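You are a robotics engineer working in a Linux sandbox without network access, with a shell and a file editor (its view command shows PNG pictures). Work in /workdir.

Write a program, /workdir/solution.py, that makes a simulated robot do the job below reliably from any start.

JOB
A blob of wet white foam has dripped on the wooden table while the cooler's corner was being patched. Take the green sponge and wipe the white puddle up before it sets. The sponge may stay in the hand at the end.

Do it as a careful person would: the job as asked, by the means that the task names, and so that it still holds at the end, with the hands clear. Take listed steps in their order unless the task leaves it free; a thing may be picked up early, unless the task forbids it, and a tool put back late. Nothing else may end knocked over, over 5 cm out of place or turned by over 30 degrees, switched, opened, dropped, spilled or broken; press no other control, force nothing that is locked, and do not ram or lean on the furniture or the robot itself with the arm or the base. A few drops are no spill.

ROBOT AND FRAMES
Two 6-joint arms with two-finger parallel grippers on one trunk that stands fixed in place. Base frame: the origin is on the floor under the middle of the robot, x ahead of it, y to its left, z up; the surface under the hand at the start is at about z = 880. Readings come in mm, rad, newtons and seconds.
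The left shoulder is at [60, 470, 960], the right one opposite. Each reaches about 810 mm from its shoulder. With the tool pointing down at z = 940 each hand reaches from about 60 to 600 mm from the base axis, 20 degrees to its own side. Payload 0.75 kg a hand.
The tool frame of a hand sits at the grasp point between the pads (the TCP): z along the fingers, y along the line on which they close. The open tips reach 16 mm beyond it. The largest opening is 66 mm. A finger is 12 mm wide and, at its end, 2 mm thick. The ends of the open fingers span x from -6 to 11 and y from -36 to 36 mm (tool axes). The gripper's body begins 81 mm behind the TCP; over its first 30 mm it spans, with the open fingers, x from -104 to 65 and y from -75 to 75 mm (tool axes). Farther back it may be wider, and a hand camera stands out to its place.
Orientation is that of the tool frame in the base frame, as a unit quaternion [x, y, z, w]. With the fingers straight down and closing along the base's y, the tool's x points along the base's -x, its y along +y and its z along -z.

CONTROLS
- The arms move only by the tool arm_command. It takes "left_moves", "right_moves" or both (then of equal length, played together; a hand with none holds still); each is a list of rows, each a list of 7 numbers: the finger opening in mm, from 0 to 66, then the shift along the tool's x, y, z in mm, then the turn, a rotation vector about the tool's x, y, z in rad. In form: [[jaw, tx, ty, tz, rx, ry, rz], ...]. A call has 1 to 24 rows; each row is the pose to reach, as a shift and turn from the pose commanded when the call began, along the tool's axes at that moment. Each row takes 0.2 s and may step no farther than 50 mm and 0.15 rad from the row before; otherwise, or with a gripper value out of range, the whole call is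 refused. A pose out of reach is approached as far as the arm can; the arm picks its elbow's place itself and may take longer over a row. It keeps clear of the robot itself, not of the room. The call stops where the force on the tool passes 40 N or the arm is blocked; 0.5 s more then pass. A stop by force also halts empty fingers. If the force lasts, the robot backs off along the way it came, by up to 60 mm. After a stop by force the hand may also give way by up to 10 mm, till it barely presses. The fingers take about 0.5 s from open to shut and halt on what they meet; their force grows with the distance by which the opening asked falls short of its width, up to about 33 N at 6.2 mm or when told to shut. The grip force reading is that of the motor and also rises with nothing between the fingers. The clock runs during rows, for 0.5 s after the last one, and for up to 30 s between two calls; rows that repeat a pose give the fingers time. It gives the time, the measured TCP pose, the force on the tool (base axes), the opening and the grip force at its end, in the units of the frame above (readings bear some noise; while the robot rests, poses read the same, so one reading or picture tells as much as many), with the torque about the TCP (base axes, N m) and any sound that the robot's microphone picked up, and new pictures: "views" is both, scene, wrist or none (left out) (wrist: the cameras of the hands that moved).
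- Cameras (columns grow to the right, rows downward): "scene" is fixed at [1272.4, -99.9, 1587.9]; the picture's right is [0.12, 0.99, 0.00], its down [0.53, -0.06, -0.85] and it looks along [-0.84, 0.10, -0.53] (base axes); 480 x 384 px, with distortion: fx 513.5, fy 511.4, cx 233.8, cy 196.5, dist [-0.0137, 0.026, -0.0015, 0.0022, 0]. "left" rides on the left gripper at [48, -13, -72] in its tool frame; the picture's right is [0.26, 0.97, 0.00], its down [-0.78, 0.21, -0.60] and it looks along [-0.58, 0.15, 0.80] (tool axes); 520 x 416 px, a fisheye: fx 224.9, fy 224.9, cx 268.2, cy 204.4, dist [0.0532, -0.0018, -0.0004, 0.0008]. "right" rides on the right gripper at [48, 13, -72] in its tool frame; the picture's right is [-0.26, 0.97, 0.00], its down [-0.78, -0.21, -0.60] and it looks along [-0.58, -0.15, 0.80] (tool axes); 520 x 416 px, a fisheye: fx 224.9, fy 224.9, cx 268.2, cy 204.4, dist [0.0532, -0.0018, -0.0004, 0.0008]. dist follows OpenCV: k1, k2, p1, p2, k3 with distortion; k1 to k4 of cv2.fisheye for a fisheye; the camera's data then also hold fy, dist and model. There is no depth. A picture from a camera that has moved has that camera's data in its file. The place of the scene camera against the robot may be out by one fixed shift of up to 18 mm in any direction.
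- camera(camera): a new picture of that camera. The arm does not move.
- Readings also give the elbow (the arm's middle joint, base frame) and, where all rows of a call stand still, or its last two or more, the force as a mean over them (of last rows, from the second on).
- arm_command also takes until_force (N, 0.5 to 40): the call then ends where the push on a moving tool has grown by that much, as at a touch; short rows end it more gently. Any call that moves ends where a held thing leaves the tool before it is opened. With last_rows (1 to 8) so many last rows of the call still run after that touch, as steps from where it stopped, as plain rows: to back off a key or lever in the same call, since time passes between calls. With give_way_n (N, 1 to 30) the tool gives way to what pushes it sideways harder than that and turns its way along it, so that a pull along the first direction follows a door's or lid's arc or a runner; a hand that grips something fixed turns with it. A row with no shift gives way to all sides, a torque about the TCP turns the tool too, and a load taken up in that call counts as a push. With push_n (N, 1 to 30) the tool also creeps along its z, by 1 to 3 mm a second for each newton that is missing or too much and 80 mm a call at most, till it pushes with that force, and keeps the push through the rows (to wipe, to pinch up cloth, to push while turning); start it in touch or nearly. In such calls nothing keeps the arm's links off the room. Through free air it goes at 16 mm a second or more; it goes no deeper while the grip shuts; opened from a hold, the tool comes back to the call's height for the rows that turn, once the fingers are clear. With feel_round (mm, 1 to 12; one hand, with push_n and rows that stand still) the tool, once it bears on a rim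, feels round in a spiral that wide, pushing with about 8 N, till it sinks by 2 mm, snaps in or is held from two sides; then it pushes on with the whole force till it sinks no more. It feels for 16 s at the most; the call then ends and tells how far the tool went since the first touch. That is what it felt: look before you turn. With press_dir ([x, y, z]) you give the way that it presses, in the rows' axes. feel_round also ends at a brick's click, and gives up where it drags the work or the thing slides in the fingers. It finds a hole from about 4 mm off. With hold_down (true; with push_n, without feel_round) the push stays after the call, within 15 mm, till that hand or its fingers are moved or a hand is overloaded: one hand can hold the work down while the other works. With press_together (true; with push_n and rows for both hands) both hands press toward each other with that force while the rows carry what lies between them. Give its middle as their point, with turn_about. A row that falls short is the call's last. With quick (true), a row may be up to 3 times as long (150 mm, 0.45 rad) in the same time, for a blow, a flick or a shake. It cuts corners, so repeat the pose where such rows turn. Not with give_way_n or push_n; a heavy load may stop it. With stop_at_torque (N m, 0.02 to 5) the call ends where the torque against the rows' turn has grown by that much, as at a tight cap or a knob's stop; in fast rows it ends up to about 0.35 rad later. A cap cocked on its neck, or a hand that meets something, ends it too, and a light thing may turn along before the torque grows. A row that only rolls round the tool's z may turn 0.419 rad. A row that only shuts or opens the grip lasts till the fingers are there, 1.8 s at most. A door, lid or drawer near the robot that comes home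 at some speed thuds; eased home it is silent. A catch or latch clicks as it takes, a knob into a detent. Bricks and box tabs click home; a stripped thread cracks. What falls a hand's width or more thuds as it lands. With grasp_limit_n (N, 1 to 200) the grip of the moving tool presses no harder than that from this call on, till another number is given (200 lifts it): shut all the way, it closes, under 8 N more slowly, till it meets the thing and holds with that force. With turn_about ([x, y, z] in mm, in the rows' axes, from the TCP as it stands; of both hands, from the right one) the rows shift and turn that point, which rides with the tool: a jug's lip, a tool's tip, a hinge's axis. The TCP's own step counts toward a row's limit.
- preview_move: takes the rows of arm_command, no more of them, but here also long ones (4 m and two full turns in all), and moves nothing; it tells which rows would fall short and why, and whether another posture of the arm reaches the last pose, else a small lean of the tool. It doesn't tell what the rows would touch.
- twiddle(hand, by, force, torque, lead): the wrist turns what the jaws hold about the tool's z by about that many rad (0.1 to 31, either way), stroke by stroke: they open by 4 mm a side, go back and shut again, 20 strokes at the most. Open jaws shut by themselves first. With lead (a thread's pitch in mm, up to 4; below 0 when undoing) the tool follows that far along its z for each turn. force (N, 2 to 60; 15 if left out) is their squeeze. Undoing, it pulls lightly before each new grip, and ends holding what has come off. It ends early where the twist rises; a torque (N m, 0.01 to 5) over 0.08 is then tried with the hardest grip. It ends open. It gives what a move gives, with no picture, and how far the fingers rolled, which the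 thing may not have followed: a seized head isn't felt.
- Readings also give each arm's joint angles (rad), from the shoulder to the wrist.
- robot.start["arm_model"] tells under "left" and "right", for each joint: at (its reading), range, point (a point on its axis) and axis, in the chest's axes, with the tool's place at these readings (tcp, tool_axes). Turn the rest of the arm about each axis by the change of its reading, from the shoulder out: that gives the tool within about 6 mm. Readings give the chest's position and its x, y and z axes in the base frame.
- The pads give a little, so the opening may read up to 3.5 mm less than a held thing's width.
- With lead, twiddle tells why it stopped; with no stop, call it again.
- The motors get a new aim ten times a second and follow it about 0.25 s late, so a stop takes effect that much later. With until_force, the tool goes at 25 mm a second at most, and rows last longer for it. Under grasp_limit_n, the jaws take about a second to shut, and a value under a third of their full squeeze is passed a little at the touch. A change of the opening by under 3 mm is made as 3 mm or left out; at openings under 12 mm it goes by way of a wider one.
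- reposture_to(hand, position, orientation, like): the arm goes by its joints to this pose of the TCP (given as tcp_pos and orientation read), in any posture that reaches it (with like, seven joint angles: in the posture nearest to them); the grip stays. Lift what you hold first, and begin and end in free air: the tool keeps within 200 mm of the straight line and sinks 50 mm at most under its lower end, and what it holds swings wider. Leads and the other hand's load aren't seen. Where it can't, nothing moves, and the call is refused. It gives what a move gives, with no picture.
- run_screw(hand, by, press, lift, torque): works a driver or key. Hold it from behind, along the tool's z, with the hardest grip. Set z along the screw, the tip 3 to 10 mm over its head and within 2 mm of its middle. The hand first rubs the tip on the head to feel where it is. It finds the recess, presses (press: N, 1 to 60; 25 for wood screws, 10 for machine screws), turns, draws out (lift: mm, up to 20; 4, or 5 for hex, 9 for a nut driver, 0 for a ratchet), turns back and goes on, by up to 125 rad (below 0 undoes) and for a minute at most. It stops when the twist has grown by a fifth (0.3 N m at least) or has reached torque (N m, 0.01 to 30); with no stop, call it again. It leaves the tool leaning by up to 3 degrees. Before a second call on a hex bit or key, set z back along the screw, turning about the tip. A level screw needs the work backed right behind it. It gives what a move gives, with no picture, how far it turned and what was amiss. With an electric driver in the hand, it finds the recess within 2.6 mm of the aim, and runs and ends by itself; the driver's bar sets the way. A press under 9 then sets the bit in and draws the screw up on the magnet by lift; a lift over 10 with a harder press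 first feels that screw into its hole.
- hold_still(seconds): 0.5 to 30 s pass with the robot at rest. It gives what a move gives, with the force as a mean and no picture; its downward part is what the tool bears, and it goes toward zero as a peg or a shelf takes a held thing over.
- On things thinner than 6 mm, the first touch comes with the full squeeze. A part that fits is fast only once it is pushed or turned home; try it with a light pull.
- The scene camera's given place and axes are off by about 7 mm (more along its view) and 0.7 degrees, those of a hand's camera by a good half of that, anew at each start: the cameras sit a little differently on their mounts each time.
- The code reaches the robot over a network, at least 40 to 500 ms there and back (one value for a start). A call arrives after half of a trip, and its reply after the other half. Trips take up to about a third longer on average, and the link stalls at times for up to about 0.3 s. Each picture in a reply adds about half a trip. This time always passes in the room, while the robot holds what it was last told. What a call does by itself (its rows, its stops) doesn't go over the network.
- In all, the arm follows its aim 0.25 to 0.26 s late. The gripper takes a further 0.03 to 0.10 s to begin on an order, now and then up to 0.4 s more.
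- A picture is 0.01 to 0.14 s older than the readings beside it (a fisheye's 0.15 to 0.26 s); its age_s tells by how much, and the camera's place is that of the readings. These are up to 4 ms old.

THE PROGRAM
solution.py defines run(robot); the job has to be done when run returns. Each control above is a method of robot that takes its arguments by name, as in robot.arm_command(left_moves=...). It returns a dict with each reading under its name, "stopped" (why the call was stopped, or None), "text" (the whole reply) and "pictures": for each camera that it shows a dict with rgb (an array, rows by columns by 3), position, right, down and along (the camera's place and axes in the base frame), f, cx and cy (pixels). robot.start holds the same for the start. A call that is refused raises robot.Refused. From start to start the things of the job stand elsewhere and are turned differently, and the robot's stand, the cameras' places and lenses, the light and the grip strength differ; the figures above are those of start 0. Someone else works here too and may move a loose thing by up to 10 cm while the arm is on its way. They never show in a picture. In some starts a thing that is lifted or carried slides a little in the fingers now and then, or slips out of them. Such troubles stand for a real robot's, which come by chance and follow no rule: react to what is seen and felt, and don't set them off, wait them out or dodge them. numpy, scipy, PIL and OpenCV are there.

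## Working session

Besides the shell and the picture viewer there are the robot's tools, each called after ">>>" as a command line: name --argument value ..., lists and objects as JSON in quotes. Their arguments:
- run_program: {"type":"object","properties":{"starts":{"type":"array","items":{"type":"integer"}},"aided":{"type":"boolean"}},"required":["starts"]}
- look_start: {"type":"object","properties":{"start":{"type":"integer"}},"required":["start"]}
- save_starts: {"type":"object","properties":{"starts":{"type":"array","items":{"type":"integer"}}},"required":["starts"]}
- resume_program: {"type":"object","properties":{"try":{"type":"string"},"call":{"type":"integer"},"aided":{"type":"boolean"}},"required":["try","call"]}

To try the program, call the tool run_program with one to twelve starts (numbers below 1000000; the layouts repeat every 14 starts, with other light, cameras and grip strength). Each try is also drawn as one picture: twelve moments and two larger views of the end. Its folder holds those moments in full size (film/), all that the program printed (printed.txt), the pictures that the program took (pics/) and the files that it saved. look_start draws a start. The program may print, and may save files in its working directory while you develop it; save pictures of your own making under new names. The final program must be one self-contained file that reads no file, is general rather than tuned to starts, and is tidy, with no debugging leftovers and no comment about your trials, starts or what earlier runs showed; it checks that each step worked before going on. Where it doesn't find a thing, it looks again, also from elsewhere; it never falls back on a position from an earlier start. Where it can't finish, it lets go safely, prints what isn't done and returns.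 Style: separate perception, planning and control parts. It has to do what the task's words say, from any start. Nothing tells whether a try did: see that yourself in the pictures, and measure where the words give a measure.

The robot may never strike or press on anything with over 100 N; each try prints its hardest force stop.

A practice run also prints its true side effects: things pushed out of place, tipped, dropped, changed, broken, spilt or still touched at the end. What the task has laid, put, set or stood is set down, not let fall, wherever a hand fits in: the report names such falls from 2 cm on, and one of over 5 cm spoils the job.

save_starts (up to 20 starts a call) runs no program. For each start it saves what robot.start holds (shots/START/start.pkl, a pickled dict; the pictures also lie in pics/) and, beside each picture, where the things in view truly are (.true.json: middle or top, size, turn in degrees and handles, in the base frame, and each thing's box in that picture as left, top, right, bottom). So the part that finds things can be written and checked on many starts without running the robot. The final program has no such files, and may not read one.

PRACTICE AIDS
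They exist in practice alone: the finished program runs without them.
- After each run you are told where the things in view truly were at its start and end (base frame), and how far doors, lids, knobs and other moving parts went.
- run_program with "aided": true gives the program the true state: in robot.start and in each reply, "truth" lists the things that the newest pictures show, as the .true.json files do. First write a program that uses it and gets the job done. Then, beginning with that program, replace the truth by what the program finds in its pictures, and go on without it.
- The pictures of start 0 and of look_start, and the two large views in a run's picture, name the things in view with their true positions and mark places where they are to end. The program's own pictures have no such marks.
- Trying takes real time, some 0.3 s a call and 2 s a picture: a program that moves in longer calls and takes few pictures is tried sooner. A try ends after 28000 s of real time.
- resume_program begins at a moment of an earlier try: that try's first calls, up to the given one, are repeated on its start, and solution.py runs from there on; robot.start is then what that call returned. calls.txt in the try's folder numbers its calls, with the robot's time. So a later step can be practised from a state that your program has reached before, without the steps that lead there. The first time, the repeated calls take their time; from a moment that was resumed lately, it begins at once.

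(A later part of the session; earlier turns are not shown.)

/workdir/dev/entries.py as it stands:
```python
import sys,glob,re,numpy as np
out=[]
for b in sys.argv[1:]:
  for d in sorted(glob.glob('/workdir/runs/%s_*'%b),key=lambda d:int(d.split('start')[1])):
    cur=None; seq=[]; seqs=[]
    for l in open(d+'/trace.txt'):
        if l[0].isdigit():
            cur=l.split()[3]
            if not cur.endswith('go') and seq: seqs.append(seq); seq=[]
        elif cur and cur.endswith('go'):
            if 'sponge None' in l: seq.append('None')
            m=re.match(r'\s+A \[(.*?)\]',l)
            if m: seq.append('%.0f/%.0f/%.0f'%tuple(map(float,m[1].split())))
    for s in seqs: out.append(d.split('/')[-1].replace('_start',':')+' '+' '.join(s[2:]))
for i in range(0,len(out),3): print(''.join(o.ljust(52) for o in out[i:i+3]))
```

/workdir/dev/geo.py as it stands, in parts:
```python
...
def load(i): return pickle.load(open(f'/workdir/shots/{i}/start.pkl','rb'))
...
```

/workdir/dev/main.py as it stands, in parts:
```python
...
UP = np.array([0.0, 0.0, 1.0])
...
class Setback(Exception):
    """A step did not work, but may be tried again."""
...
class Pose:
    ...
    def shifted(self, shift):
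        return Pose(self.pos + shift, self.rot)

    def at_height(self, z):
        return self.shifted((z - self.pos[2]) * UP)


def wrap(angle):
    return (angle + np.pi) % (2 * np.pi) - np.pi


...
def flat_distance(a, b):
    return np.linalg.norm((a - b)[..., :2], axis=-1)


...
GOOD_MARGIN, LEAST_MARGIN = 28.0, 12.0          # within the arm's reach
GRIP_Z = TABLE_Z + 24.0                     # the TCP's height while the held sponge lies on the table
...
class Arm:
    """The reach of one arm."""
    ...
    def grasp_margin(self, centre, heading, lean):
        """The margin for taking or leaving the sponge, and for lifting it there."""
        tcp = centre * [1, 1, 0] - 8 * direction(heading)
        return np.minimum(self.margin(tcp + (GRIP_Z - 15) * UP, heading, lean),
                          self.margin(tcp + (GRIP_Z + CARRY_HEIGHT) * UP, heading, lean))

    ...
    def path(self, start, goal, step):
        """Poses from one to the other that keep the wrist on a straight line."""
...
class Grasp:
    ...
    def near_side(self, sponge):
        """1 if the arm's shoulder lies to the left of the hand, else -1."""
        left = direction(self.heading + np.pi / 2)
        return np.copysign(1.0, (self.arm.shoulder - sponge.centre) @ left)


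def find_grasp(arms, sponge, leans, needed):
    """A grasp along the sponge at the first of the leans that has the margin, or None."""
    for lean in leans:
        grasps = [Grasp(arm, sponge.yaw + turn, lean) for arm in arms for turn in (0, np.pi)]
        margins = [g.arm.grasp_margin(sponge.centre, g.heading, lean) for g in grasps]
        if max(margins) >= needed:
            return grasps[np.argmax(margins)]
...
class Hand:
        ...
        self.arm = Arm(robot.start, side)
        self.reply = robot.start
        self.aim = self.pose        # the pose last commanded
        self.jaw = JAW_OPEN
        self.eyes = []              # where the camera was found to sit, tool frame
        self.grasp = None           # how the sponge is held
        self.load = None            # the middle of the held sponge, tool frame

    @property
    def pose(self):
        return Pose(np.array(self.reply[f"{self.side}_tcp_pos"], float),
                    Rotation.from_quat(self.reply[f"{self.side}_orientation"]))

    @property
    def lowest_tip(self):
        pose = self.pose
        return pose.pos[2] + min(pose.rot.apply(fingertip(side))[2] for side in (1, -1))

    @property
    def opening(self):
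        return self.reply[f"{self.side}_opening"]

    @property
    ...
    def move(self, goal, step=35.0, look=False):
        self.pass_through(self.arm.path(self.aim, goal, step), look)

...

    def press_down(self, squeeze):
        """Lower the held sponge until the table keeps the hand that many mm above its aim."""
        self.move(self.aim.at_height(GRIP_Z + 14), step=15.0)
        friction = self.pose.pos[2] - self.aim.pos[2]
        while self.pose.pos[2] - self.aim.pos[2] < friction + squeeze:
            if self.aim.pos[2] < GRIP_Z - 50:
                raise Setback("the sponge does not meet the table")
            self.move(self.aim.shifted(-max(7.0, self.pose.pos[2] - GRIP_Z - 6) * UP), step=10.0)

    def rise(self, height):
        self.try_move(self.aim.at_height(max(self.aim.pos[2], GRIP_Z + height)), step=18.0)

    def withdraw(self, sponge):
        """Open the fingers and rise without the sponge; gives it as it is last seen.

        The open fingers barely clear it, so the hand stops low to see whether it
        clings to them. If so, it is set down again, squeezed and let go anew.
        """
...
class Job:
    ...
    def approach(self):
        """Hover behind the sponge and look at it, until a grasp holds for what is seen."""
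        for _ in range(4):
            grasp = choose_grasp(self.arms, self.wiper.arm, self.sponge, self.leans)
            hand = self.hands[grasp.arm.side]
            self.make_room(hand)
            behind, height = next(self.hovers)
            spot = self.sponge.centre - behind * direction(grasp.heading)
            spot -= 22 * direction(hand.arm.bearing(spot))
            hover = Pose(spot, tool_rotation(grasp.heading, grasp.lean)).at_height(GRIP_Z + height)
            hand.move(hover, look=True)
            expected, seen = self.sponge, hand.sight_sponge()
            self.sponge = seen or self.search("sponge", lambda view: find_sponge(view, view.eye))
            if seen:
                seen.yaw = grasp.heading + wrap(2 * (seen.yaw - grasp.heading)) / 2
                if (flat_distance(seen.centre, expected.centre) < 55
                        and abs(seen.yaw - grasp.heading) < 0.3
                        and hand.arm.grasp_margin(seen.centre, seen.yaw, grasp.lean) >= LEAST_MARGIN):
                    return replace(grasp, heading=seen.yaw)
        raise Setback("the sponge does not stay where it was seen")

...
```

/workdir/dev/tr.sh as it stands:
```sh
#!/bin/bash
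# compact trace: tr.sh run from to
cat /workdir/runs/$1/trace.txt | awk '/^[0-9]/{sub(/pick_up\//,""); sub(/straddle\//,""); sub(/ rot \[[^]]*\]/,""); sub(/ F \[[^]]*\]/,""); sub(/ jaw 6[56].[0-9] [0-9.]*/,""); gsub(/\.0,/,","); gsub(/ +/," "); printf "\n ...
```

View /workdir/pics/m.png

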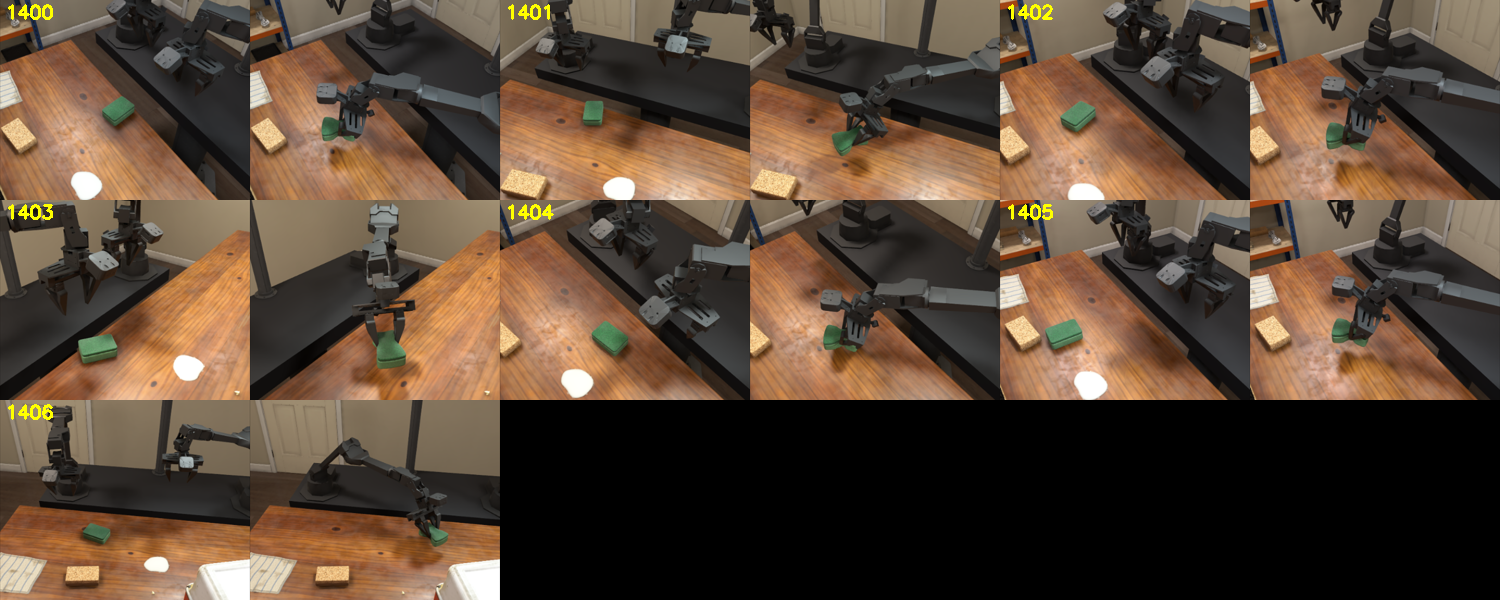

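```bash
cd /workdir; cp dev/main.py dev/main_v5.py; cat dev/main.py dev/hook.py > solution.py
```

```text
(no output)
```

>>> run_program --starts '[1403]' --aided true

```text
start 1403: the program ran to its end; ended at 68 s after 32 calls; force stops 0; side effects: none; picture: runs/028_start1403/film.png
truly, at the start (base frame, mm): sponge middle [331.0, -98.0, 896.0]; sanding block middle [650.0, -250.0, 895.0], turned -80.0 degrees; crumb of old foam middle [675.0, -10.0, 883.0], turned 30.0 degrees
truly, at the end (base frame, mm): sponge middle [453.0, -90.0, 975.0]; crumb of old foam middle [675.0, -10.0, 883.0], turned 30.0 degrees; sanding block middle [650.0, -250.0, 895.0], turned -80.0 degrees; bench brush middle [758.0, -15.0, 903.0], turned -86.0 degrees; hanging loop middle [734.0, 137.0, 883.0]; cotton rag middle [661.0, -500.0, 881.0], its own corners [[590.0, -400.0, 881.0], [577.0, -587.0, 882.0], [727.0, -592.0, 888.0], [737.0, -410.0, 883.0]], 95% lying open
truly, parts that move: cooler latch turns from 0 (shut) to 90 (open) degrees: -0 at the start, -0 to -0 on the way, -0 at the end; drain end carrying handle turns from 0 (shut) to 168 (open) degrees: -0 at the start, -0 to -0 on the way, -0 at the end; cooler lid turns from 0 (shut) to 100 (open) degrees: -0 at the start, -0 to -0 on the way, -0 at the end
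Trying again: the left hand was stopped: out of reach.
The puddle is wiped up; the sponge is still in the hand.
calls 32 t 68.2
```

```bash
cd /workdir; cp dev/main.py solution.py; W=180 dev/tr.sh 028_start1403 3 18; python - <<'EOF'
import pickle
for i,r in enumerate(pickle.load(open('/workdir/runs/028_start1403/log.pkl','rb'))):
    for k in r:
        if 'out of reach' in k: print(i+1,k,r[k],r['left_joint angles'])
EOF
```

```text
3 7.0 l advance/survey/measure_puddle aim [535.2 27.5 954.4] err [-2.2 -1.1 4.5] T [331, -98, 896.0] 912.0 puddle [([554.2, 4.6, 880. ]), ([550.8, -0.2, 880. ])] -> [549. -3.4 880.
4 10.3 l advance/approach aim [326.4 -37.8 994. ] err [ 4.2 -1.1 -16.4] T [331, -98, 896.0] 912.0 sp '55.9', ([-3.5, 1. ]), '0.11')  A [ 44.7 -33.6 61.2] tw 0.2 ro -0.3
5 12.4 l advance/go aim [305.7 -77.6 979.3] err [ 2.1 -0. -16. ] T [331, -98, 896.0] 912.0 sp '236.0', ([-3. , 1.4]), '0.16')  A [-1.2 25.4 36.5] tw 0.4 ro 14.5
6 13.7 l advance/go aim [312.3 -82.4 962.2] err [-1.9 -0.3 4.8] T [331, -98, 896.0] 912.0 sp '236.1', ([-3.2, 1.2]), '0.18')  A [ 0.7 18.5 38.8] tw -0.2 ro 17.4
7 15.2 l advance/go aim [322.6 -87.3 928.4] err [-2.1 1. 1.4] T [331, -98, 896.0] 912.0 sp '236.0', ([-3.2, 0.9]), '0.20')  A [-0.9 9.7 2.3] tw -0.0 ro 15.2
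8 16.7 l advance/go aim [331.6 -93.1 923. ] err [-1.6 0.5 3.1] T [334, -100, 896.0] 912.0 sp '234.3', ([-3. , 0.7]), '0.25')  A [-0.7 1.4 -1.6] tw 1.6 ro 15.8
9 20.2 l advance/go aim [338.9 -98.9 908.9] err [-0.1 -0.7 2. ] T [336, -103, 896.0] 912.0 sp '235.1', ([-3.2, 1. ]), '0.36')  A [ 0.2 0.8 -6.1] tw -1.4 ro -0.1
10 21.3 l advance/straddle aim [338.9 -98.9 894. ] err [-0.9 0.7 -3. ] T [336, -103, 896.0] 912.0
11 23.3 l advance/set_jaw aim [338.9 -98.9 894. ] err [-1.2 0.5 -2.5] jaw 37.8 9.6 T [336, -103, 898.0] 915.0
12 24.7 l advance/pick_up aim [338.9 -98.9 949. ] err [-2. 1.6 -7.5] jaw 37.8 9.2 REACH T [334, -101, 947.0] 965.0
13 25.8 l recover/rise aim [336.9 -97.3 962. ] err [ -0.6 1.9 -23. ] jaw 37.8 8.8 REACH T [334, -99, 944.0] 962.0
14 28.8 l advance/clean/wipe aim [503.6 -36.8 962. ] err [-0.8 -0.5 -8.3] jaw 37.8 8.9 T [512, -37, 951.0] 967.0
15 30.0 l advance/clean/wipe/press_down aim [503.6 -36.8 918. ] err [ 0.4 -0.3 12.2] jaw 37.8 8.8 T [514, -36, 927.0] 945.0
16 31.2 l advance/clean/wipe/press_down aim [503.6 -36.8 897.8] err [ 1.3 -1. 21.5] jaw 37.8 8.9 T [516, -37, 916.0] 935.0
17 32.1 l advance/clean/wipe/press_down aim [503.6 -36.8 888.5] err [ 2.1 -1.7 22.7] jaw 37.8 9.1 T [517, -37, 908.0] 927.0
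18 34.5 l advance/clean/wipe aim [585.7 47.9 888.5] err [-2.2 -0. 14.5] jaw 37.8 9.5 T [594, 49, 901.0] 919.0

12 left hand out of reach, approached as far as the arm can row 4 (row 4: the arm is stretched; short by 8.0 mm and 0.0 rad) [0.929, 1.105, 0.0, 0.272, 0.632, 1.573, -1.204]
13 left hand out of reach, approached as far as the arm can row 2 (row 2: the arm is stretched; short by 10.0 mm and 0.0 rad) [0.929, 1.105, 0.0, 0.278, 0.628, 1.58, -1.192]
```

```bash
cd /workdir; W=150 dev/tr.sh 028_start1403 18 30 | sed 's/advance\/clean\///'; cat > dev/press.py <<'EOF'
import sys,glob,pickle,numpy as np
out=[]
for b in sys.argv[1:]:
  for d in sorted(glob.glob('/workdir/runs/%s_*'%b),key=lambda d:int(d.split('start')[1])):
    L=pickle.load(open(d+'/log.pkl','rb'))
    T=lambda r:[x for x in r['truth'] if x['name']=='sponge'][0]['centre'][2]
    z=lambda r:r[r['side']+'_tcp_pos'][2]
    P=[i for i,r in enumerate(L) if r['tag'].endswith('wipe/press_down')]
    P=[i for i in P if P[-1]-i<8]
    S=[r for r in L[P[-1]+1:] if r['tag'].endswith('wipe') and r['aim'][0][2]<930]
    out.append('%s lag %s z%.0f T%.0f | z%.0f lag%.0f Tmax%.0f'%(d.split('start')[1],' '.join('%.0f'%(z(L[i])-L[i]['aim'][0][2]) for i in P),z(L[P[-1]]),T(L[P[-1]]),np.median([z(r) for r in S]),np.median([z(r)-r['aim'][0][2] for r in S]),max(T(r) for r in S)))
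for i in range(0,len(out),3): print(''.join(o.ljust(60) for o in out[i:i+3]))
EOF
python dev/press.py 023 024 025 026 028
```

```text
18 34.5 l wipe aim [585.7 47.9 888.5] err [-2.2 -0. 14.5] jaw 37.8 9.5 T [594, 49, 901.0] 919.0
19 37.1 l wipe aim [496.6 -44. 888.5] err [ 2.1 2.1 16.8] jaw 37.8 8.8 T [510, -41, 902.0] 919.0
20 39.8 l wipe aim [589.7 24.7 888.5] err [-1.1 -1.7 16.1] jaw 37.8 8.4 T [599, 24, 903.0] 920.0
21 42.0 l wipe aim [518.5 -47.2 888.5] err [ 1.6 1.7 15.1] jaw 37.8 8.8 T [531, -45, 901.0] 918.0
22 44.6 l wipe aim [562. 49.4 888.5] err [-2.1 -2.5 9.3] jaw 37.8 9.2 T [570, 48, 897.0] 914.0
23 46.8 l wipe aim [494. -20.8 888.5] err [ 1.4 1. 15.4] jaw 37.8 9.1 T [506, -19, 901.0] 919.0
24 49.5 l wipe aim [580.8 43. 888.5] err [-1.3 -0.3 13.8] jaw 37.8 8.9 T [590, 44, 900.0] 918.0
25 52.0 l wipe aim [501.9 -38.2 888.5] err [ 1.8 1. 17.5] jaw 37.8 8.6 T [514, -36, 903.0] 920.0
26 54.4 l wipe aim [587.6 23.4 888.5] err [-2.9 -0.5 16.2] jaw 37.8 8.6 T [595, 24, 903.0] 920.0
27 56.6 l wipe aim [520.3 -44.7 888.5] err [ 0.7 0.6 16.4] jaw 37.8 8.8 T [532, -43, 902.0] 919.0
28 59.3 l wipe aim [562.7 48.2 888.5] err [-4.3 -3. 8.6] jaw 37.8 9.1 T [569, 46, 897.0] 913.0
29 61.5 l wipe aim [495.2 -19.3 888.5] err [ 2.9 4.1 10.2] jaw 37.8 9.0 T [509, -14, 897.0] 914.0
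30 63.1 l wipe aim [495.2 -19.3 962. ] err [ 0. 3.1 -12.1] jaw 37.8 9.1 T [505, -16, 946.0] 965.0

14 lag 9 10 13 17 22 z902 T896 | z900 lag20 Tmax896         15 lag 13 12 15 20 25 z901 T896 | z897 lag21 Tmax896        16 lag 13 12 15 20 24 z900 T896 | z900 lag24 Tmax896        
17 lag 6 8 12 16 22 z905 T896 | z902 lag19 Tmax896          18 lag 9 8 12 16 21 z902 T896 | z899 lag18 Tmax896          19 lag 8 8 11 16 23 z904 T896 | z904 lag23 Tmax897          
20 lag 8 7 9 13 18 z899 T896 | z897 lag16 Tmax896           21 lag 10 11 14 20 25 z903 T896 | z903 lag24 Tmax896        22 lag 11 11 13 17 21 z900 T896 | z897 lag19 Tmax896        
23 lag 10 10 13 17 22 z900 T896 | z897 lag18 Tmax896        24 lag 9 11 16 21 z908 T896 | z905 lag18 Tmax896            25 lag 10 12 15 19 24 z903 T896 | z899 lag20 Tmax896        
26 lag 2 6 10 14 z908 T896 | z905 lag11 Tmax896             27 lag 7 8 12 17 21 z903 T896 | z901 lag19 Tmax896          28 lag 12 12 16 20 25 z902 T896 | z900 lag23 Tmax896        
29 lag 13 12 15 20 25 z901 T896 | z898 lag21 Tmax896        30 lag 11 12 14 18 23 z901 T896 | z900 lag22 Tmax896        31 lag 5 6 9 13 18 z902 T896 | z899 lag15 Tmax896           
32 lag 12 11 15 19 24 z901 T896 | z899 lag21 Tmax896        33 lag 11 13 16 21 z906 T896 | z904 lag19 Tmax896           34 lag 9 9 9 13 18 23 z896 T896 | z898 lag23 Tmax896        
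35 lag 7 8 12 16 21 z903 T896 | z903 lag19 Tmax896          36 lag 11 12 13 16 21 25 z896 T896 | z894 lag23 Tmax896     37 lag 12 11 13 16 21 26 z897 T896 | z897 lag26 Tmax896     
38 lag 7 9 13 19 z907 T896 | z905 lag16 Tmax896             39 lag 11 12 15 20 25 z904 T896 | z899 lag21 Tmax896        42 lag 11 11 15 20 24 z902 T896 | z900 lag22 Tmax896        
44 lag 12 11 15 20 25 z901 T896 | z900 lag23 Tmax896        45 lag 3 3 4 8 14 z900 T896 | z899 lag13 Tmax898            46 lag 7 7 11 15 20 z902 T896 | z898 lag16 Tmax896          
47 lag 8 11 15 20 z908 T896 | z904 lag16 Tmax897            48 lag 7 8 10 14 19 z900 T896 | z898 lag16 Tmax896          49 lag 8 11 15 19 z907 T896 | z903 lag15 Tmax896            
53 lag 12 12 15 19 24 z901 T896 | z899 lag22 Tmax896        1403 lag 12 21 23 z911 T908 | z904 lag15 Tmax903            
```

```bash
cd /workdir; python - <<'EOF'
p='dev/main.py'; s=open(p).read()
a=s.index("    def press_down(self, squeeze):"); b=s.index("    def rise(self, height):")
s=s[:a]+'''    def press_down(self, squeeze):
        """Lower the held sponge until the table keeps the hand that many mm above its aim.

        The arm trails its aim in free air, too, so that lag is measured on the way.
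        The higher the hand still is, the more it takes to count as a touch.
        """
        self.move(self.aim.at_height(GRIP_Z + 14), step=15.0)
        free_lag = self.lag
        while self.lag - free_lag < squeeze + max(0.0, self.pose.pos[2] - GRIP_Z - 4):
            if self.aim.pos[2] < GRIP_Z - 55:
                raise Setback("the sponge does not meet the table")
            before, drop = self.lag, max(7.0, self.pose.pos[2] - GRIP_Z - 6)
            self.move(self.aim.shifted(-drop * UP), step=10.0)
            if self.lag - before < 1.5 and self.pose.pos[2] > GRIP_Z - 2:
                free_lag = self.lag

'''+s[b:]
s=s.replace('''    @property
    def lowest_tip(self):''','''    @property
    def lag(self):
        """How far the hand stays above its aim."""
        return self.pose.pos[2] - self.aim.pos[2]

    @property
    def lowest_tip(self):''')
open(p,'w').write(s)
EOF
cat dev/main.py dev/hook.py > solution.py; python -c "import solution"
```

```text
(no output)
```

>>> run_program --starts '[1403,59,73,87,56,61]' --aided true

```text
start 1403: the program ran to its end; ended at 77 s after 36 calls; force stops 0; side effects: none; picture: runs/029_start1403/film.png
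truly, at the start (base frame, mm): sponge middle [331.0, -98.0, 896.0]; sanding block middle [650.0, -250.0, 895.0], turned -80.0 degrees; crumb of old foam middle [675.0, -10.0, 883.0], turned 30.0 degrees
truly, at the end (base frame, mm): sponge middle [451.0, -89.0, 965.0]; crumb of old foam middle [675.0, -10.0, 883.0], turned 30.0 degrees; sanding block middle [650.0, -250.0, 895.0], turned -80.0 degrees; bench brush middle [758.0, -15.0, 903.0], turned -86.0 degrees; hanging loop middle [734.0, 137.0, 883.0]; cotton rag middle [661.0, -500.0, 881.0], its own corners [[590.0, -400.0, 881.0], [577.0, -587.0, 882.0], [727.0, -592.0, 888.0], [737.0, -410.0, 883.0]], 95% lying open
truly, parts that move: cooler latch turns from 0 (shut) to 90 (open) degrees: -0 at the start, -0 to -0 on the way, -0 at the end; drain end carrying handle turns from 0 (shut) to 168 (open) degrees: -0 at the start, -0 to -0 on the way, -0 at the end; cooler lid turns from 0 (shut) to 100 (open) degrees: -0 at the start, -0 to -0 on the way, -0 at the end
Trying again: the left hand was stopped: out of reach.
The puddle is wiped up; the sponge is still in the hand.
calls 36 t 76.7

start 59: the program ran to its end; ended at 122 s after 56 calls; force stops 0; side effects: none; picture: runs/029_start59/film.png
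truly, at the start (base frame, mm): sponge middle [331.0, -98.0, 896.0]; sanding block middle [650.0, -250.0, 895.0], turned -80.0 degrees
truly, at the end (base frame, mm): sponge middle [459.0, -89.0, 960.0]; crumb of old foam middle [675.0, -10.0, 883.0], turned 30.0 degrees; sanding block middle [650.0, -250.0, 895.0], turned -80.0 degrees; bench brush middle [758.0, -15.0, 903.0], turned -86.0 degrees; hanging loop middle [734.0, 137.0, 883.0]; cotton rag middle [661.0, -500.0, 881.0], its own corners [[590.0, -400.0, 881.0], [577.0, -587.0, 882.0], [727.0, -592.0, 888.0], [737.0, -410.0, 883.0]], 95% lying open
truly, parts that move: cooler latch turns from 0 (shut) to 90 (open) degrees: -0 at the start, -0 to -0 on the way, -0 at the end; drain end carrying handle turns from 0 (shut) to 168 (open) degrees: -0 at the start, -0 to -0 on the way, -0 at the end; cooler lid turns from 0 (shut) to 100 (open) degrees: -0 at the start, -0 to -0 on the way, -0 at the end
The puddle is wiped up; the sponge is still in the hand.
calls 56 t 121.9

start 73: the program ran to its end; ended at 82 s after 34 calls; force stops 0; side effects: none; picture: runs/029_start73/film.png
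truly, at the start (base frame, mm): sponge middle [331.0, -98.0, 896.0]; sanding block middle [650.0, -250.0, 895.0], turned -80.0 degrees
truly, at the end (base frame, mm): sponge middle [456.0, -88.0, 953.0]; crumb of old foam middle [675.0, -10.0, 883.0], turned 30.0 degrees; bench brush middle [758.0, -15.0, 903.0], turned -86.0 degrees; hanging loop middle [734.0, 137.0, 883.0]; cotton rag middle [661.0, -500.0, 881.0], its own corners [[590.0, -400.0, 881.0], [577.0, -587.0, 882.0], [727.0, -592.0, 888.0], [737.0, -410.0, 883.0]], 95% lying open
truly, parts that move: cooler latch turns from 0 (shut) to 90 (open) degrees: -0 at the start, -0 to -0 on the way, -0 at the end; cooler lid turns from 0 (shut) to 100 (open) degrees: -0 at the start, -0 to -0 on the way, -0 at the end
Trying again: the left hand was stopped: out of reach.
The puddle is wiped up; the sponge is still in the hand.
calls 34 t 81.2

start 87: the program ran to its end; ended at 121 s after 57 calls; force stops 0; side effects: none; picture: runs/029_start87/film.png
truly, at the start (base frame, mm): sponge middle [331.0, -98.0, 896.0]; sanding block middle [650.0, -250.0, 895.0], turned -80.0 degrees
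truly, at the end (base frame, mm): sponge middle [460.0, -87.0, 960.0]; crumb of old foam middle [675.0, -10.0, 883.0], turned 30.0 degrees; sanding block middle [650.0, -250.0, 895.0], turned -80.0 degrees; bench brush middle [758.0, -15.0, 903.0], turned -86.0 degrees; hanging loop middle [734.0, 137.0, 883.0]; cotton rag middle [661.0, -500.0, 881.0], its own corners [[590.0, -400.0, 881.0], [577.0, -587.0, 882.0], [727.0, -592.0, 888.0], [737.0, -410.0, 883.0]], 95% lying open
truly, parts that move: cooler latch turns from 0 (shut) to 90 (open) degrees: -0 at the start, -0 to -0 on the way, -0 at the end; drain end carrying handle turns from 0 (shut) to 168 (open) degrees: -0 at the start, -0 to -0 on the way, -0 at the end; cooler lid turns from 0 (shut) to 100 (open) degrees: -0 at the start, -0 to -0 on the way, -0 at the end
The puddle is wiped up; the sponge is still in the hand.
calls 57 t 120.9

start 56: the program ran to its end; ended at 116 s after 58 calls; force stops 0; side effects: none; picture: runs/029_start56/film.png
truly, at the start (base frame, mm): sponge middle [389.0, -62.0, 896.0]
truly, at the end (base frame, mm): sponge middle [525.0, -3.0, 945.0]; sanding block middle [700.0, -150.0, 895.0], turned -80.0 degrees; bench brush middle [808.0, 85.0, 903.0], turned -86.0 degrees; hanging loop middle [784.0, 237.0, 883.0]; plastic spreader middle [914.0, -88.0, 884.0], turned 28.0 degrees; clear zip bag middle [878.0, -245.0, 882.0]
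truly, parts that move: cooler latch turns from 0 (shut) to 90 (open) degrees: -0 at the start, -0 to -0 on the way, -0 at the end; cooler lid turns from 0 (shut) to 100 (open) degrees: -0 at the start, -0 to -0 on the way, -0 at the end
The puddle is wiped up; the sponge is still in the hand.
calls 58 t 116.3

start 61: the program ran to its end; ended at 145 s after 78 calls; force stops 0; side effects: none; picture: runs/029_start61/film.png
truly, at the start (base frame, mm): sponge middle [546.0, -133.0, 896.0]
truly, at the end (base frame, mm): sponge middle [466.0, -45.0, 955.0]; crumb of old foam middle [675.0, 40.0, 883.0], turned 30.0 degrees; sanding block middle [650.0, -200.0, 895.0], turned -80.0 degrees; bench brush middle [758.0, 35.0, 903.0], turned -86.0 degrees; hanging loop middle [734.0, 187.0, 883.0]; cotton rag middle [661.0, -450.0, 881.0], its own corners [[590.0, -350.0, 881.0], [577.0, -537.0, 882.0], [727.0, -542.0, 888.0], [737.0, -360.0, 883.0]], 95% lying open; plastic spreader middle [864.0, -138.0, 884.0], turned 28.0 degrees
truly, parts that move: cooler latch turns from 0 (shut) to 90 (open) degrees: -0 at the start, -0 to -0 on the way, -0 at the end; drain end carrying handle turns from 0 (shut) to 168 (open) degrees: -0 at the start, -0 to -0 on the way, -0 at the end; cooler lid turns from 0 (shut) to 100 (open) degrees: -0 at the start, -0 to -0 on the way, -0 at the end
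The puddle is wiped up; the sponge is still in the hand.
calls 78 t 144.9
```

```bash
cd /workdir; cp dev/main.py solution.py; python dev/summ.py 029 | cut -c1-200; python dev/press.py 029
```

```text
029_start56 t116 lr puddle ['603.7 103.7'] left ['0'] drift [16.  3.] moved 6 hooks 0 stops 1 gf 7.5-10.0 |  
029_start59 t122 lr puddle ['549.6 -5.3'] left ['0'] drift [ 3. 13.] moved 6 hooks 0 stops 0 gf 7.0-11.4 |  
029_start61 t145 lr puddle ['552.8 42.8'] left ['0'] drift [5. 1. 1. 9.] moved 5 hooks 2 stops 6 gf 5.9-10.8 |  
029_start73 t81 l puddle ['549.7 -6.5'] left ['0'] drift [14.] moved 7 hooks 0 stops 0 gf 8.4-9.9 | the left hand was stopped: out of reach. 
029_start87 t121 lr puddle ['548.7 -4.5'] left ['0'] drift [ 3. 12.] moved 6 hooks 0 stops 1 gf 5.2-12.1 |  
029_start1403 t77 l puddle ['548.7 -3.9'] left ['0'] drift [13.] moved 6 hooks 0 stops 0 gf 4.7-11.8 | the left hand was stopped: out of reach. 
56 lag 2 3 6 10 15 z902 T895 | z900 lag13 Tmax896           59 lag 9 8 10 14 19 z899 T896 | z898 lag17 Tmax896          61 lag 12 13 17 22 z906 T896 | z904 lag19 Tmax896           
73 lag -6 -0 5 8 z905 T897 | z901 lag4 Tmax897              87 lag 9 9 10 15 20 25 z898 T896 | z899 lag26 Tmax897       1403 lag 10 19 19 20 24 29 35 z898 T896 | z898 lag34 Tmax896
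```

```bash
cd /workdir; W=140 dev/tr.sh 029_start73 4 20 | sed 's/advance\///; s/clean\///'; python - <<'EOF'
import pickle,sys,numpy as np
sys.path.insert(0,'/workdir/dev'); import main as M
from scipy.spatial.transform import Rotation as R
st=pickle.load(open('/workdir/shots/3/start.pkl','rb')); A=M.Arm(st,'left'); print(A.upper_arm,A.forearm,A.hand)
for run in ('029_start73','029_start1403'):
  for i,r in enumerate(pickle.load(open(f'/workdir/runs/{run}/log.pkl','rb'))[3:15],4):
    w=r['aim'][0]-R.from_quat(r['aim'][1]).apply([0,0,A.hand])
    print(i,'%.0f/%.2f'%(A.upper_arm+A.forearm-np.linalg.norm(w-A.shoulder),r['left_joint angles'][3]),*[r[k] for k in r if 'out of reach' in k],end='; ')
  print()
EOF
```

```text
4 11.9 l approach aim [319.7 -38. 994. ] err [ 4.5 -0.5 -15.9] T [331, -98, 896.0] 912.0 sp '56.4', ([-3.1, 0.5]), '0.11')  A [ 42.1
5 14.1 l go aim [305.3 -78.6 979.2] err [ 2. 0.1 -16.7] T [331, -98, 896.0] 912.0 sp '236.7', ([-2.6, 1. ]), '0.15')  A [-1.2 25.5 3
6 15.8 l go aim [312.1 -83.1 961.9] err [-0.8 -0.4 3.2] T [331, -98, 896.0] 912.0 sp '236.5', ([-2.5, 0.8]), '0.17')  A [ 0.1 17.9 3
7 17.8 l go aim [321.5 -88.1 930.3] err [-1.9 1.1 3. ] T [331, -98, 896.0] 912.0 sp '236.5', ([-2.4, 0.7]), '0.19')  A [-1.1 9.1 6.6
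8 20.1 l go aim [330. -93.7 920.7] err [-1.9 0.2 3.4] T [333, -100, 897.0] 912.0 sp '235.5', ([-2.8, -0.2]), '0.26')  A [ 0.1 1. -4.
9 24.1 l go aim [338.1 -98.5 907.5] err [-1. -1.2 3.4] T [336, -101, 896.0] 912.0 sp '235.0', ([-2.9, 0.6]), '0.33')  A [ 1.3 1.3 -7
10 25.6 l straddle aim [338.1 -98.5 892.6] err [-0.2 -1.7 9.2] T [337, -102, 896.0] 912.0
11 26.7 l straddle aim [338.1 -98.5 887.3] err [ 0.3 -1.3 7.2] T [337, -102, 896.0] 912.0
12 28.9 l set_jaw aim [338.1 -98.5 887.3] err [-0.5 -1.7 5.7] jaw 36.4 10.0 T [337, -103, 896.0] 913.0
13 31.1 l pick_up aim [338.1 -98.5 952.5] err [-0.7 0.3 -1.9] jaw 36.8 9.0 REACH T [336, -101, 951.0] 969.0
14 32.4 l recover/rise aim [337.4 -98.2 962. ] err [ -0.2 0.1 -10.2] jaw 36.8 9.0 REACH T [336, -100, 953.0] 970.0
15 35.5 l wipe aim [507.6 -38.9 962. ] err [ -2.2 -0.8 -24.4] jaw 36.8 8.4 T [513, -38, 929.0] 950.0
16 37.0 l wipe/press_down aim [507.6 -38.9 918. ] err [-1.9 0.9 -5.6] jaw 36.8 8.9 T [514, -36, 904.0] 924.0
17 38.1 l wipe/press_down aim [507.6 -38.9 911. ] err [-1.2 0.3 -0.2] jaw 36.8 8.7 T [515, -36, 903.0] 922.0
18 39.2 l wipe/press_down aim [507.6 -38.9 904. ] err [-0.9 0.1 5. ] jaw 36.8 8.7 T [516, -36, 901.0] 920.0
19 40.3 l wipe/press_down aim [507.6 -38.9 897. ] err [-0.7 -0.2 7.9] jaw 36.8 8.8 T [516, -37, 897.0] 916.0
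20 43.0 l wipe aim [589.9 45.7 897. ] err [-6.7 -4.5 3.5] jaw 36.4 9.8 T [592, 43, 897.0] 913.0

305.87351961227375 300.0589442093003 199.71594828656023
4 53/1.03; 5 70/1.16; 6 71/1.17; 7 65/1.14; 8 59/1.09; 9 8/0.50; 10 11/0.52; 11 11/0.55; 12 11/0.56; 13 -1/0.22 row 4 (row 4: the arm is stretched; short by 6.0 mm and 0.0 rad); 14 -3/0.22 row 1 (row 1: the arm is stretched; short by 9.0 mm and 0.0 rad); 15 34/0.87; 
4 48/0.98; 5 70/1.16; 6 70/1.17; 7 62/1.11; 8 56/1.06; 9 7/0.50; 10 10/0.55; 11 10/0.56; 12 -2/0.29 row 4 (row 4: the arm is stretched; short by 5.0 mm and 0.0 rad); 13 -3/0.30 row 1 (row 1: the arm is stretched; short by 8.0 mm and 0.0 rad); 14 37/0.90; 15 48/0.99; 
```

```bash
cd /workdir; python - <<'EOF'
p='dev/main.py'; s=open(p).read()
def rep(a,b):
    global s
    assert s.count(a)==1,(a,s.count(a)); s=s.replace(a,b)
rep('''            if seen:
                seen.yaw = grasp.heading + wrap(2 * (seen.yaw - grasp.heading)) / 2
                if (flat_distance(seen.centre, expected.centre) < 55
                        and abs(seen.yaw - grasp.heading) < 0.3
                        and hand.arm.grasp_margin(seen.centre, seen.yaw, grasp.lean) >= LEAST_MARGIN):
                    return replace(grasp, heading=seen.yaw)
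''','''            if seen:
                seen.yaw = grasp.heading + wrap(2 * (seen.yaw - grasp.heading)) / 2
                if grasp.still_suits(expected, seen):
                    return replace(grasp, heading=seen.yaw)
''')
rep('''        return np.copysign(1.0, (self.arm.shoulder - sponge.centre) @ left)
''','''        return np.copysign(1.0, (self.arm.shoulder - sponge.centre) @ left)

    def still_suits(self, expected, seen):
        """Whether the grasp, planned for the sponge as expected, holds for it as seen."""
        planned = self.arm.grasp_margin(expected.centre, self.heading, self.lean)
        actual = self.arm.grasp_margin(seen.centre, seen.yaw, self.lean)
        return (flat_distance(seen.centre, expected.centre) < 55 and abs(seen.yaw - self.heading) < 0.3
                and actual >= min(planned, GOOD_MARGIN) - 4)
''')
open(p,'w').write(s)
print([(i+1,len(l)) for i,l in enumerate(s.split('\n')) if len(l)>104])
EOF
cat dev/main.py dev/hook.py > solution.py; python -c "import solution"
```

```text
[]
```

>>> run_program --starts '[1403,73,67,81]' --aided true

```text
start 1403: the program ran to its end; ended at 116 s after 57 calls; force stops 0; side effects: none; picture: runs/030_start1403/film.png
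truly, at the start (base frame, mm): sponge middle [331.0, -98.0, 896.0]; sanding block middle [650.0, -250.0, 895.0], turned -80.0 degrees; crumb of old foam middle [675.0, -10.0, 883.0], turned 30.0 degrees
truly, at the end (base frame, mm): sponge middle [455.0, -87.0, 957.0]; crumb of old foam middle [675.0, -10.0, 883.0], turned 30.0 degrees; sanding block middle [650.0, -250.0, 895.0], turned -80.0 degrees; bench brush middle [758.0, -15.0, 903.0], turned -86.0 degrees; hanging loop middle [734.0, 137.0, 883.0]; cotton rag middle [661.0, -500.0, 881.0], its own corners [[590.0, -400.0, 881.0], [577.0, -587.0, 882.0], [727.0, -592.0, 888.0], [737.0, -410.0, 883.0]], 95% lying open
truly, parts that move: cooler latch turns from 0 (shut) to 90 (open) degrees: -0 at the start, -0 to -0 on the way, -0 at the end; drain end carrying handle turns from 0 (shut) to 168 (open) degrees: -0 at the start, -0 to -0 on the way, -0 at the end; cooler lid turns from 0 (shut) to 100 (open) degrees: -0 at the start, -0 to -0 on the way, -0 at the end
The puddle is wiped up; the sponge is still in the hand.
calls 57 t 116.2

start 73: the program ran to its end; ended at 135 s after 58 calls; force stops 0; side effects: none; picture: runs/030_start73/film.png
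truly, at the start (base frame, mm): sponge middle [331.0, -98.0, 896.0]; sanding block middle [650.0, -250.0, 895.0], turned -80.0 degrees
truly, at the end (base frame, mm): sponge middle [457.0, -90.0, 956.0]; crumb of old foam middle [675.0, -10.0, 883.0], turned 30.0 degrees; bench brush middle [758.0, -15.0, 903.0], turned -86.0 degrees; hanging loop middle [734.0, 137.0, 883.0]; cotton rag middle [661.0, -500.0, 881.0], its own corners [[590.0, -400.0, 881.0], [577.0, -587.0, 882.0], [727.0, -592.0, 888.0], [737.0, -410.0, 883.0]], 95% lying open
truly, parts that move: cooler latch turns from 0 (shut) to 90 (open) degrees: -0 at the start, -0 to -0 on the way, -0 at the end; drain end carrying handle turns from 0 (shut) to 168 (open) degrees: -0 at the start, -0 to -0 on the way, -0 at the end; cooler lid turns from 0 (shut) to 100 (open) degrees: -0 at the start, -0 to -0 on the way, -0 at the end
The puddle is wiped up; the sponge is still in the hand.
calls 58 t 134.5

start 67: the program ran to its end; ended at 152 s after 73 calls; force stops 0; side effects: none; picture: runs/030_start67/film.png
truly, at the start (base frame, mm): sponge middle [534.0, -96.0, 896.0]; sanding block middle [650.0, -200.0, 895.0], turned -80.0 degrees; crumb of old foam middle [675.0, 40.0, 883.0], turned 30.0 degrees
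truly, at the end (base frame, mm): sponge middle [460.0, -49.0, 959.0]; crumb of old foam middle [675.0, 40.0, 883.0], turned 30.0 degrees; sanding block middle [650.0, -200.0, 895.0], turned -80.0 degrees; bench brush middle [758.0, 35.0, 903.0], turned -86.0 degrees; hanging loop middle [734.0, 187.0, 883.0]; cotton rag middle [661.0, -450.0, 881.0], its own corners [[590.0, -350.0, 881.0], [577.0, -537.0, 882.0], [727.0, -542.0, 888.0], [737.0, -360.0, 883.0]], 95% lying open
truly, parts that move: cooler latch turns from 0 (shut) to 90 (open) degrees: -0 at the start, -0 to -0 on the way, -0 at the end; drain end carrying handle turns from 0 (shut) to 168 (open) degrees: -0 at the start, -0 to -0 on the way, -0 at the end; cooler lid turns from 0 (shut) to 100 (open) degrees: -0 at the start, -0 to -0 on the way, -0 at the end
The puddle is wiped up; the sponge is still in the hand.
calls 73 t 152.0

start 81: the program ran to its end; ended at 122 s after 56 calls; force stops 0; side effects: none; picture: runs/030_start81/film.png
truly, at the start (base frame, mm): sponge middle [534.0, -96.0, 896.0]
truly, at the end (base frame, mm): sponge middle [461.0, -45.0, 958.0]; crumb of old foam middle [675.0, 40.0, 883.0], turned 30.0 degrees; sanding block middle [650.0, -200.0, 895.0], turned -80.0 degrees; bench brush middle [758.0, 35.0, 903.0], turned -86.0 degrees; hanging loop middle [734.0, 187.0, 883.0]; cotton rag middle [661.0, -450.0, 881.0], its own corners [[590.0, -350.0, 881.0], [577.0, -537.0, 882.0], [727.0, -542.0, 888.0], [737.0, -360.0, 883.0]], 95% lying open; plastic spreader middle [864.0, -138.0, 884.0], turned 28.0 degrees
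truly, parts that move: cooler latch turns from 0 (shut) to 90 (open) degrees: -0 at the start, -0 to -0 on the way, -0 at the end; drain end carrying handle turns from 0 (shut) to 168 (open) degrees: -0 at the start, -0 to -0 on the way, -0 at the end; cooler lid turns from 0 (shut) to 100 (open) degrees: -0 at the start, -0 to -0 on the way, -0 at the end
The puddle is wiped up; the sponge is still in the hand.
calls 56 t 121.3
```

```bash
cd /workdir; cp dev/main.py solution.py; python dev/summ.py 030 | cut -c1-200; python dev/press.py 030; python dev/entries.py 030; grep -c "advance/approach " runs/030_*/trace.txt
```

```text
030_start67 t152 lr puddle ['551.9 52.6'] left ['0'] drift [3. 0. 1. 4.] moved 10 hooks 2 stops 2 gf 7.9-10.3 |  
030_start73 t134 lr puddle ['549.2 -5.5'] left ['0'] drift [5. 9.] moved 6 hooks 0 stops 2 gf 8.2-10.3 |  
030_start81 t121 lr puddle ['550.8 53.7'] left ['4'] drift [11.  4.] moved 9 hooks 0 stops 0 gf 6.0-9.9 |  
030_start1403 t116 lr puddle ['547.4 -3.5'] left ['0'] drift [ 3. 10.] moved 7 hooks 0 stops 0 gf 7.3-10.6 |  
67 lag 6 6 10 13 19 z902 T896 | z899 lag16 Tmax896          73 lag 11 11 15 19 24 z902 T896 | z899 lag22 Tmax896        81 lag 9 9 12 16 21 z901 T896 | z898 lag19 Tmax896          
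1403 lag 8 8 8 13 19 z899 T896 | z898 lag17 Tmax896         
030:67 -2/10/20 0/1/-3 1/-0/-9                      030:67 -0/9/5 -2/1/-8 -2/1/-13                      030:73 -0/9/6 -0/0/-4 -0/0/-10                      
030:73 1/7/6 -3/1/-9 -3/0/-9                        030:81 -2/10/22 1/0/-4 -1/2/-10                     030:81 -1/12/15 -0/0/-3 1/-0/-8                     
030:1403 0/8/5 0/0/-4 -0/0/-11                      030:1403 -1/9/4 -0/1/-3 1/0/-5                      
runs/030_start1403/trace.txt:0
runs/030_start67/trace.txt:0
runs/030_start73/trace.txt:0
runs/030_start81/trace.txt:0
```

```bash
cd /workdir; cp dev/main.py dev/main_v6.py; cmp dev/main.py solution.py; sed -n '/def green_share/,$p' solution.py | sed -n '1,75p;185,215p'; grep -nE "open\(|pickle|truth|start [0-9]|trial|print" solution.py
```

```text
    def green_share(self, points):
        """How many of these points of the tool frame show green in the newest picture."""
        view = self.tool_view()
        return sample(is_green(view.rgb).astype(float), view.project(points)).mean()

    def shows_load(self):
        """Whether the newest picture shows the sponge between the fingers."""
        return self.green_share(FINGERTIPS + np.mgrid[0:1, -10:11:4, -6:7:3].reshape(3, -1).T) > 0.6

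    def clear_of(self, sponge):
        """Whether the newest picture shows both fingertips off the sponge, fitted or not."""
        if sponge:
            return min(self.finger_place(sponge, side)[2] for side in (1, -1)) > 6.0
        beyond = np.mgrid[-4:5:2, -4:5:2, 2:7:2].reshape(3, -1).T
        return max(self.green_share(fingertip(side) + beyond) for side in (1, -1)) < 0.15

    def load_place(self):
        """Where the sponge is, or last was, by the way it was gripped."""
        pose = self.pose
        closing = pose.rot.apply([0, 1, 0])
        yaw = np.arctan2(-closing[0], closing[1])
        return Sponge(pose.pos + pose.rot.apply(self.load), yaw, np.zeros(2))

    def over(self, spot, rot, z):
        """The pose at that height which puts the held sponge over a spot."""
        return Pose(spot - rot.apply(self.load), rot).at_height(z)

    def press_down(self, squeeze):
        """Lower the held sponge until the table keeps the hand that many mm above its aim.

        The arm trails its aim in free air, too, so that lag is measured on the way.
        The higher the hand still is, the more it takes to count as a touch.
        """
        self.move(self.aim.at_height(GRIP_Z + 14), step=15.0)
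        free_lag = self.lag
        while self.lag - free_lag < squeeze + max(0.0, self.pose.pos[2] - GRIP_Z - 4):
            if self.aim.pos[2] < GRIP_Z - 55:
                raise Setback("the sponge does not meet the table")
            before, drop = self.lag, max(7.0, self.pose.pos[2] - GRIP_Z - 6)
            self.move(self.aim.shifted(-drop * UP), step=10.0)
            if self.lag - before < 1.5 and self.pose.pos[2] > GRIP_Z - 2:
                free_lag = self.lag

    def rise(self, height):
        self.try_move(self.aim.at_height(max(self.aim.pos[2], GRIP_Z + height)), step=18.0)

    def withdraw(self, sponge):
        """Open the fingers and rise without the sponge; gives it as it is last seen.

        The open fingers barely clear it, so the hand stops low to see whether it
        clings to them. If so, it is set down again, squeezed and let go anew.
        """
        self.grasp = None
        down = min(self.pose.pos[2] - 6.0, GRIP_Z)
        for attempt in range(10):
            self.open_jaw()
            for _ in range(3):
                missing = CLEAR_Z + 2.0 * attempt - self.lowest_tip
                if missing > 5.0:
                    self.try_move(self.aim.shifted(missing * UP), step=10.0)
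            self.follow([self.aim], look=True)
            seen = self.sight_sponge(sponge) or self.sight_sponge()
            if self.clear_of(seen):
                self.rise(HOVER_HEIGHT)
                return seen or sponge
            self.try_move(self.aim.at_height(down), step=12.0)
            self.set_jaw((52.0, 40.0)[attempt % 2])
        raise Failure("the sponge clings to a finger")

    def put_down(self):
        self.press_down(2.0)
        return self.withdraw(self.load_place())


class Job:
        pose = hand.pose
        true_rot = tilt_rotation(self.sponge.tilt) * pose.rot
        hand.load = true_rot.inv().apply(self.sponge.centre - pose.pos)
        hand.set_jaw(JAW_GRIP)
        hand.grasp = grasp
        hand.check_grip()
        hand.move(hand.aim.at_height(pose.pos[2] + CARRY_HEIGHT), step=18.0, look=True)
        if not hand.shows_load():
            self.sponge = hand.put_down()
            raise Setback("the sponge is not well between the fingers")

    def approach(self):
        """Hover behind the sponge and look at it, until a grasp holds for what is seen."""
        for _ in range(4):
            grasp = choose_grasp(self.arms, self.wiper.arm, self.sponge, self.leans)
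            hand = self.hands[grasp.arm.side]
            self.make_room(hand)
            behind, height = next(self.hovers)
            spot = self.sponge.centre - behind * direction(grasp.heading)
            spot -= 22 * direction(hand.arm.bearing(spot))
            hover = Pose(spot, tool_rotation(grasp.heading, grasp.lean)).at_height(GRIP_Z + height)
            hand.move(hover, look=True)
            expected, seen = self.sponge, hand.sight_sponge()
            self.sponge = seen or self.search("sponge", lambda view: find_sponge(view, view.eye))
            if seen:
                seen.yaw = grasp.heading + wrap(2 * (seen.yaw - grasp.heading)) / 2
                if grasp.still_suits(expected, seen):
                    return replace(grasp, heading=seen.yaw)
        raise Setback("the sponge does not stay where it was seen")

    def straddle(self, hand, grasp):
804:                print(f"Trying again: {setback}.")
1053:            print(f"The hands stay as they are: {trouble}.")
1060:        print("The puddle is wiped up; the sponge is still in the hand.")
1063:        print(f"Not done: the puddle is not known to be wiped up, because {reason}.")
```

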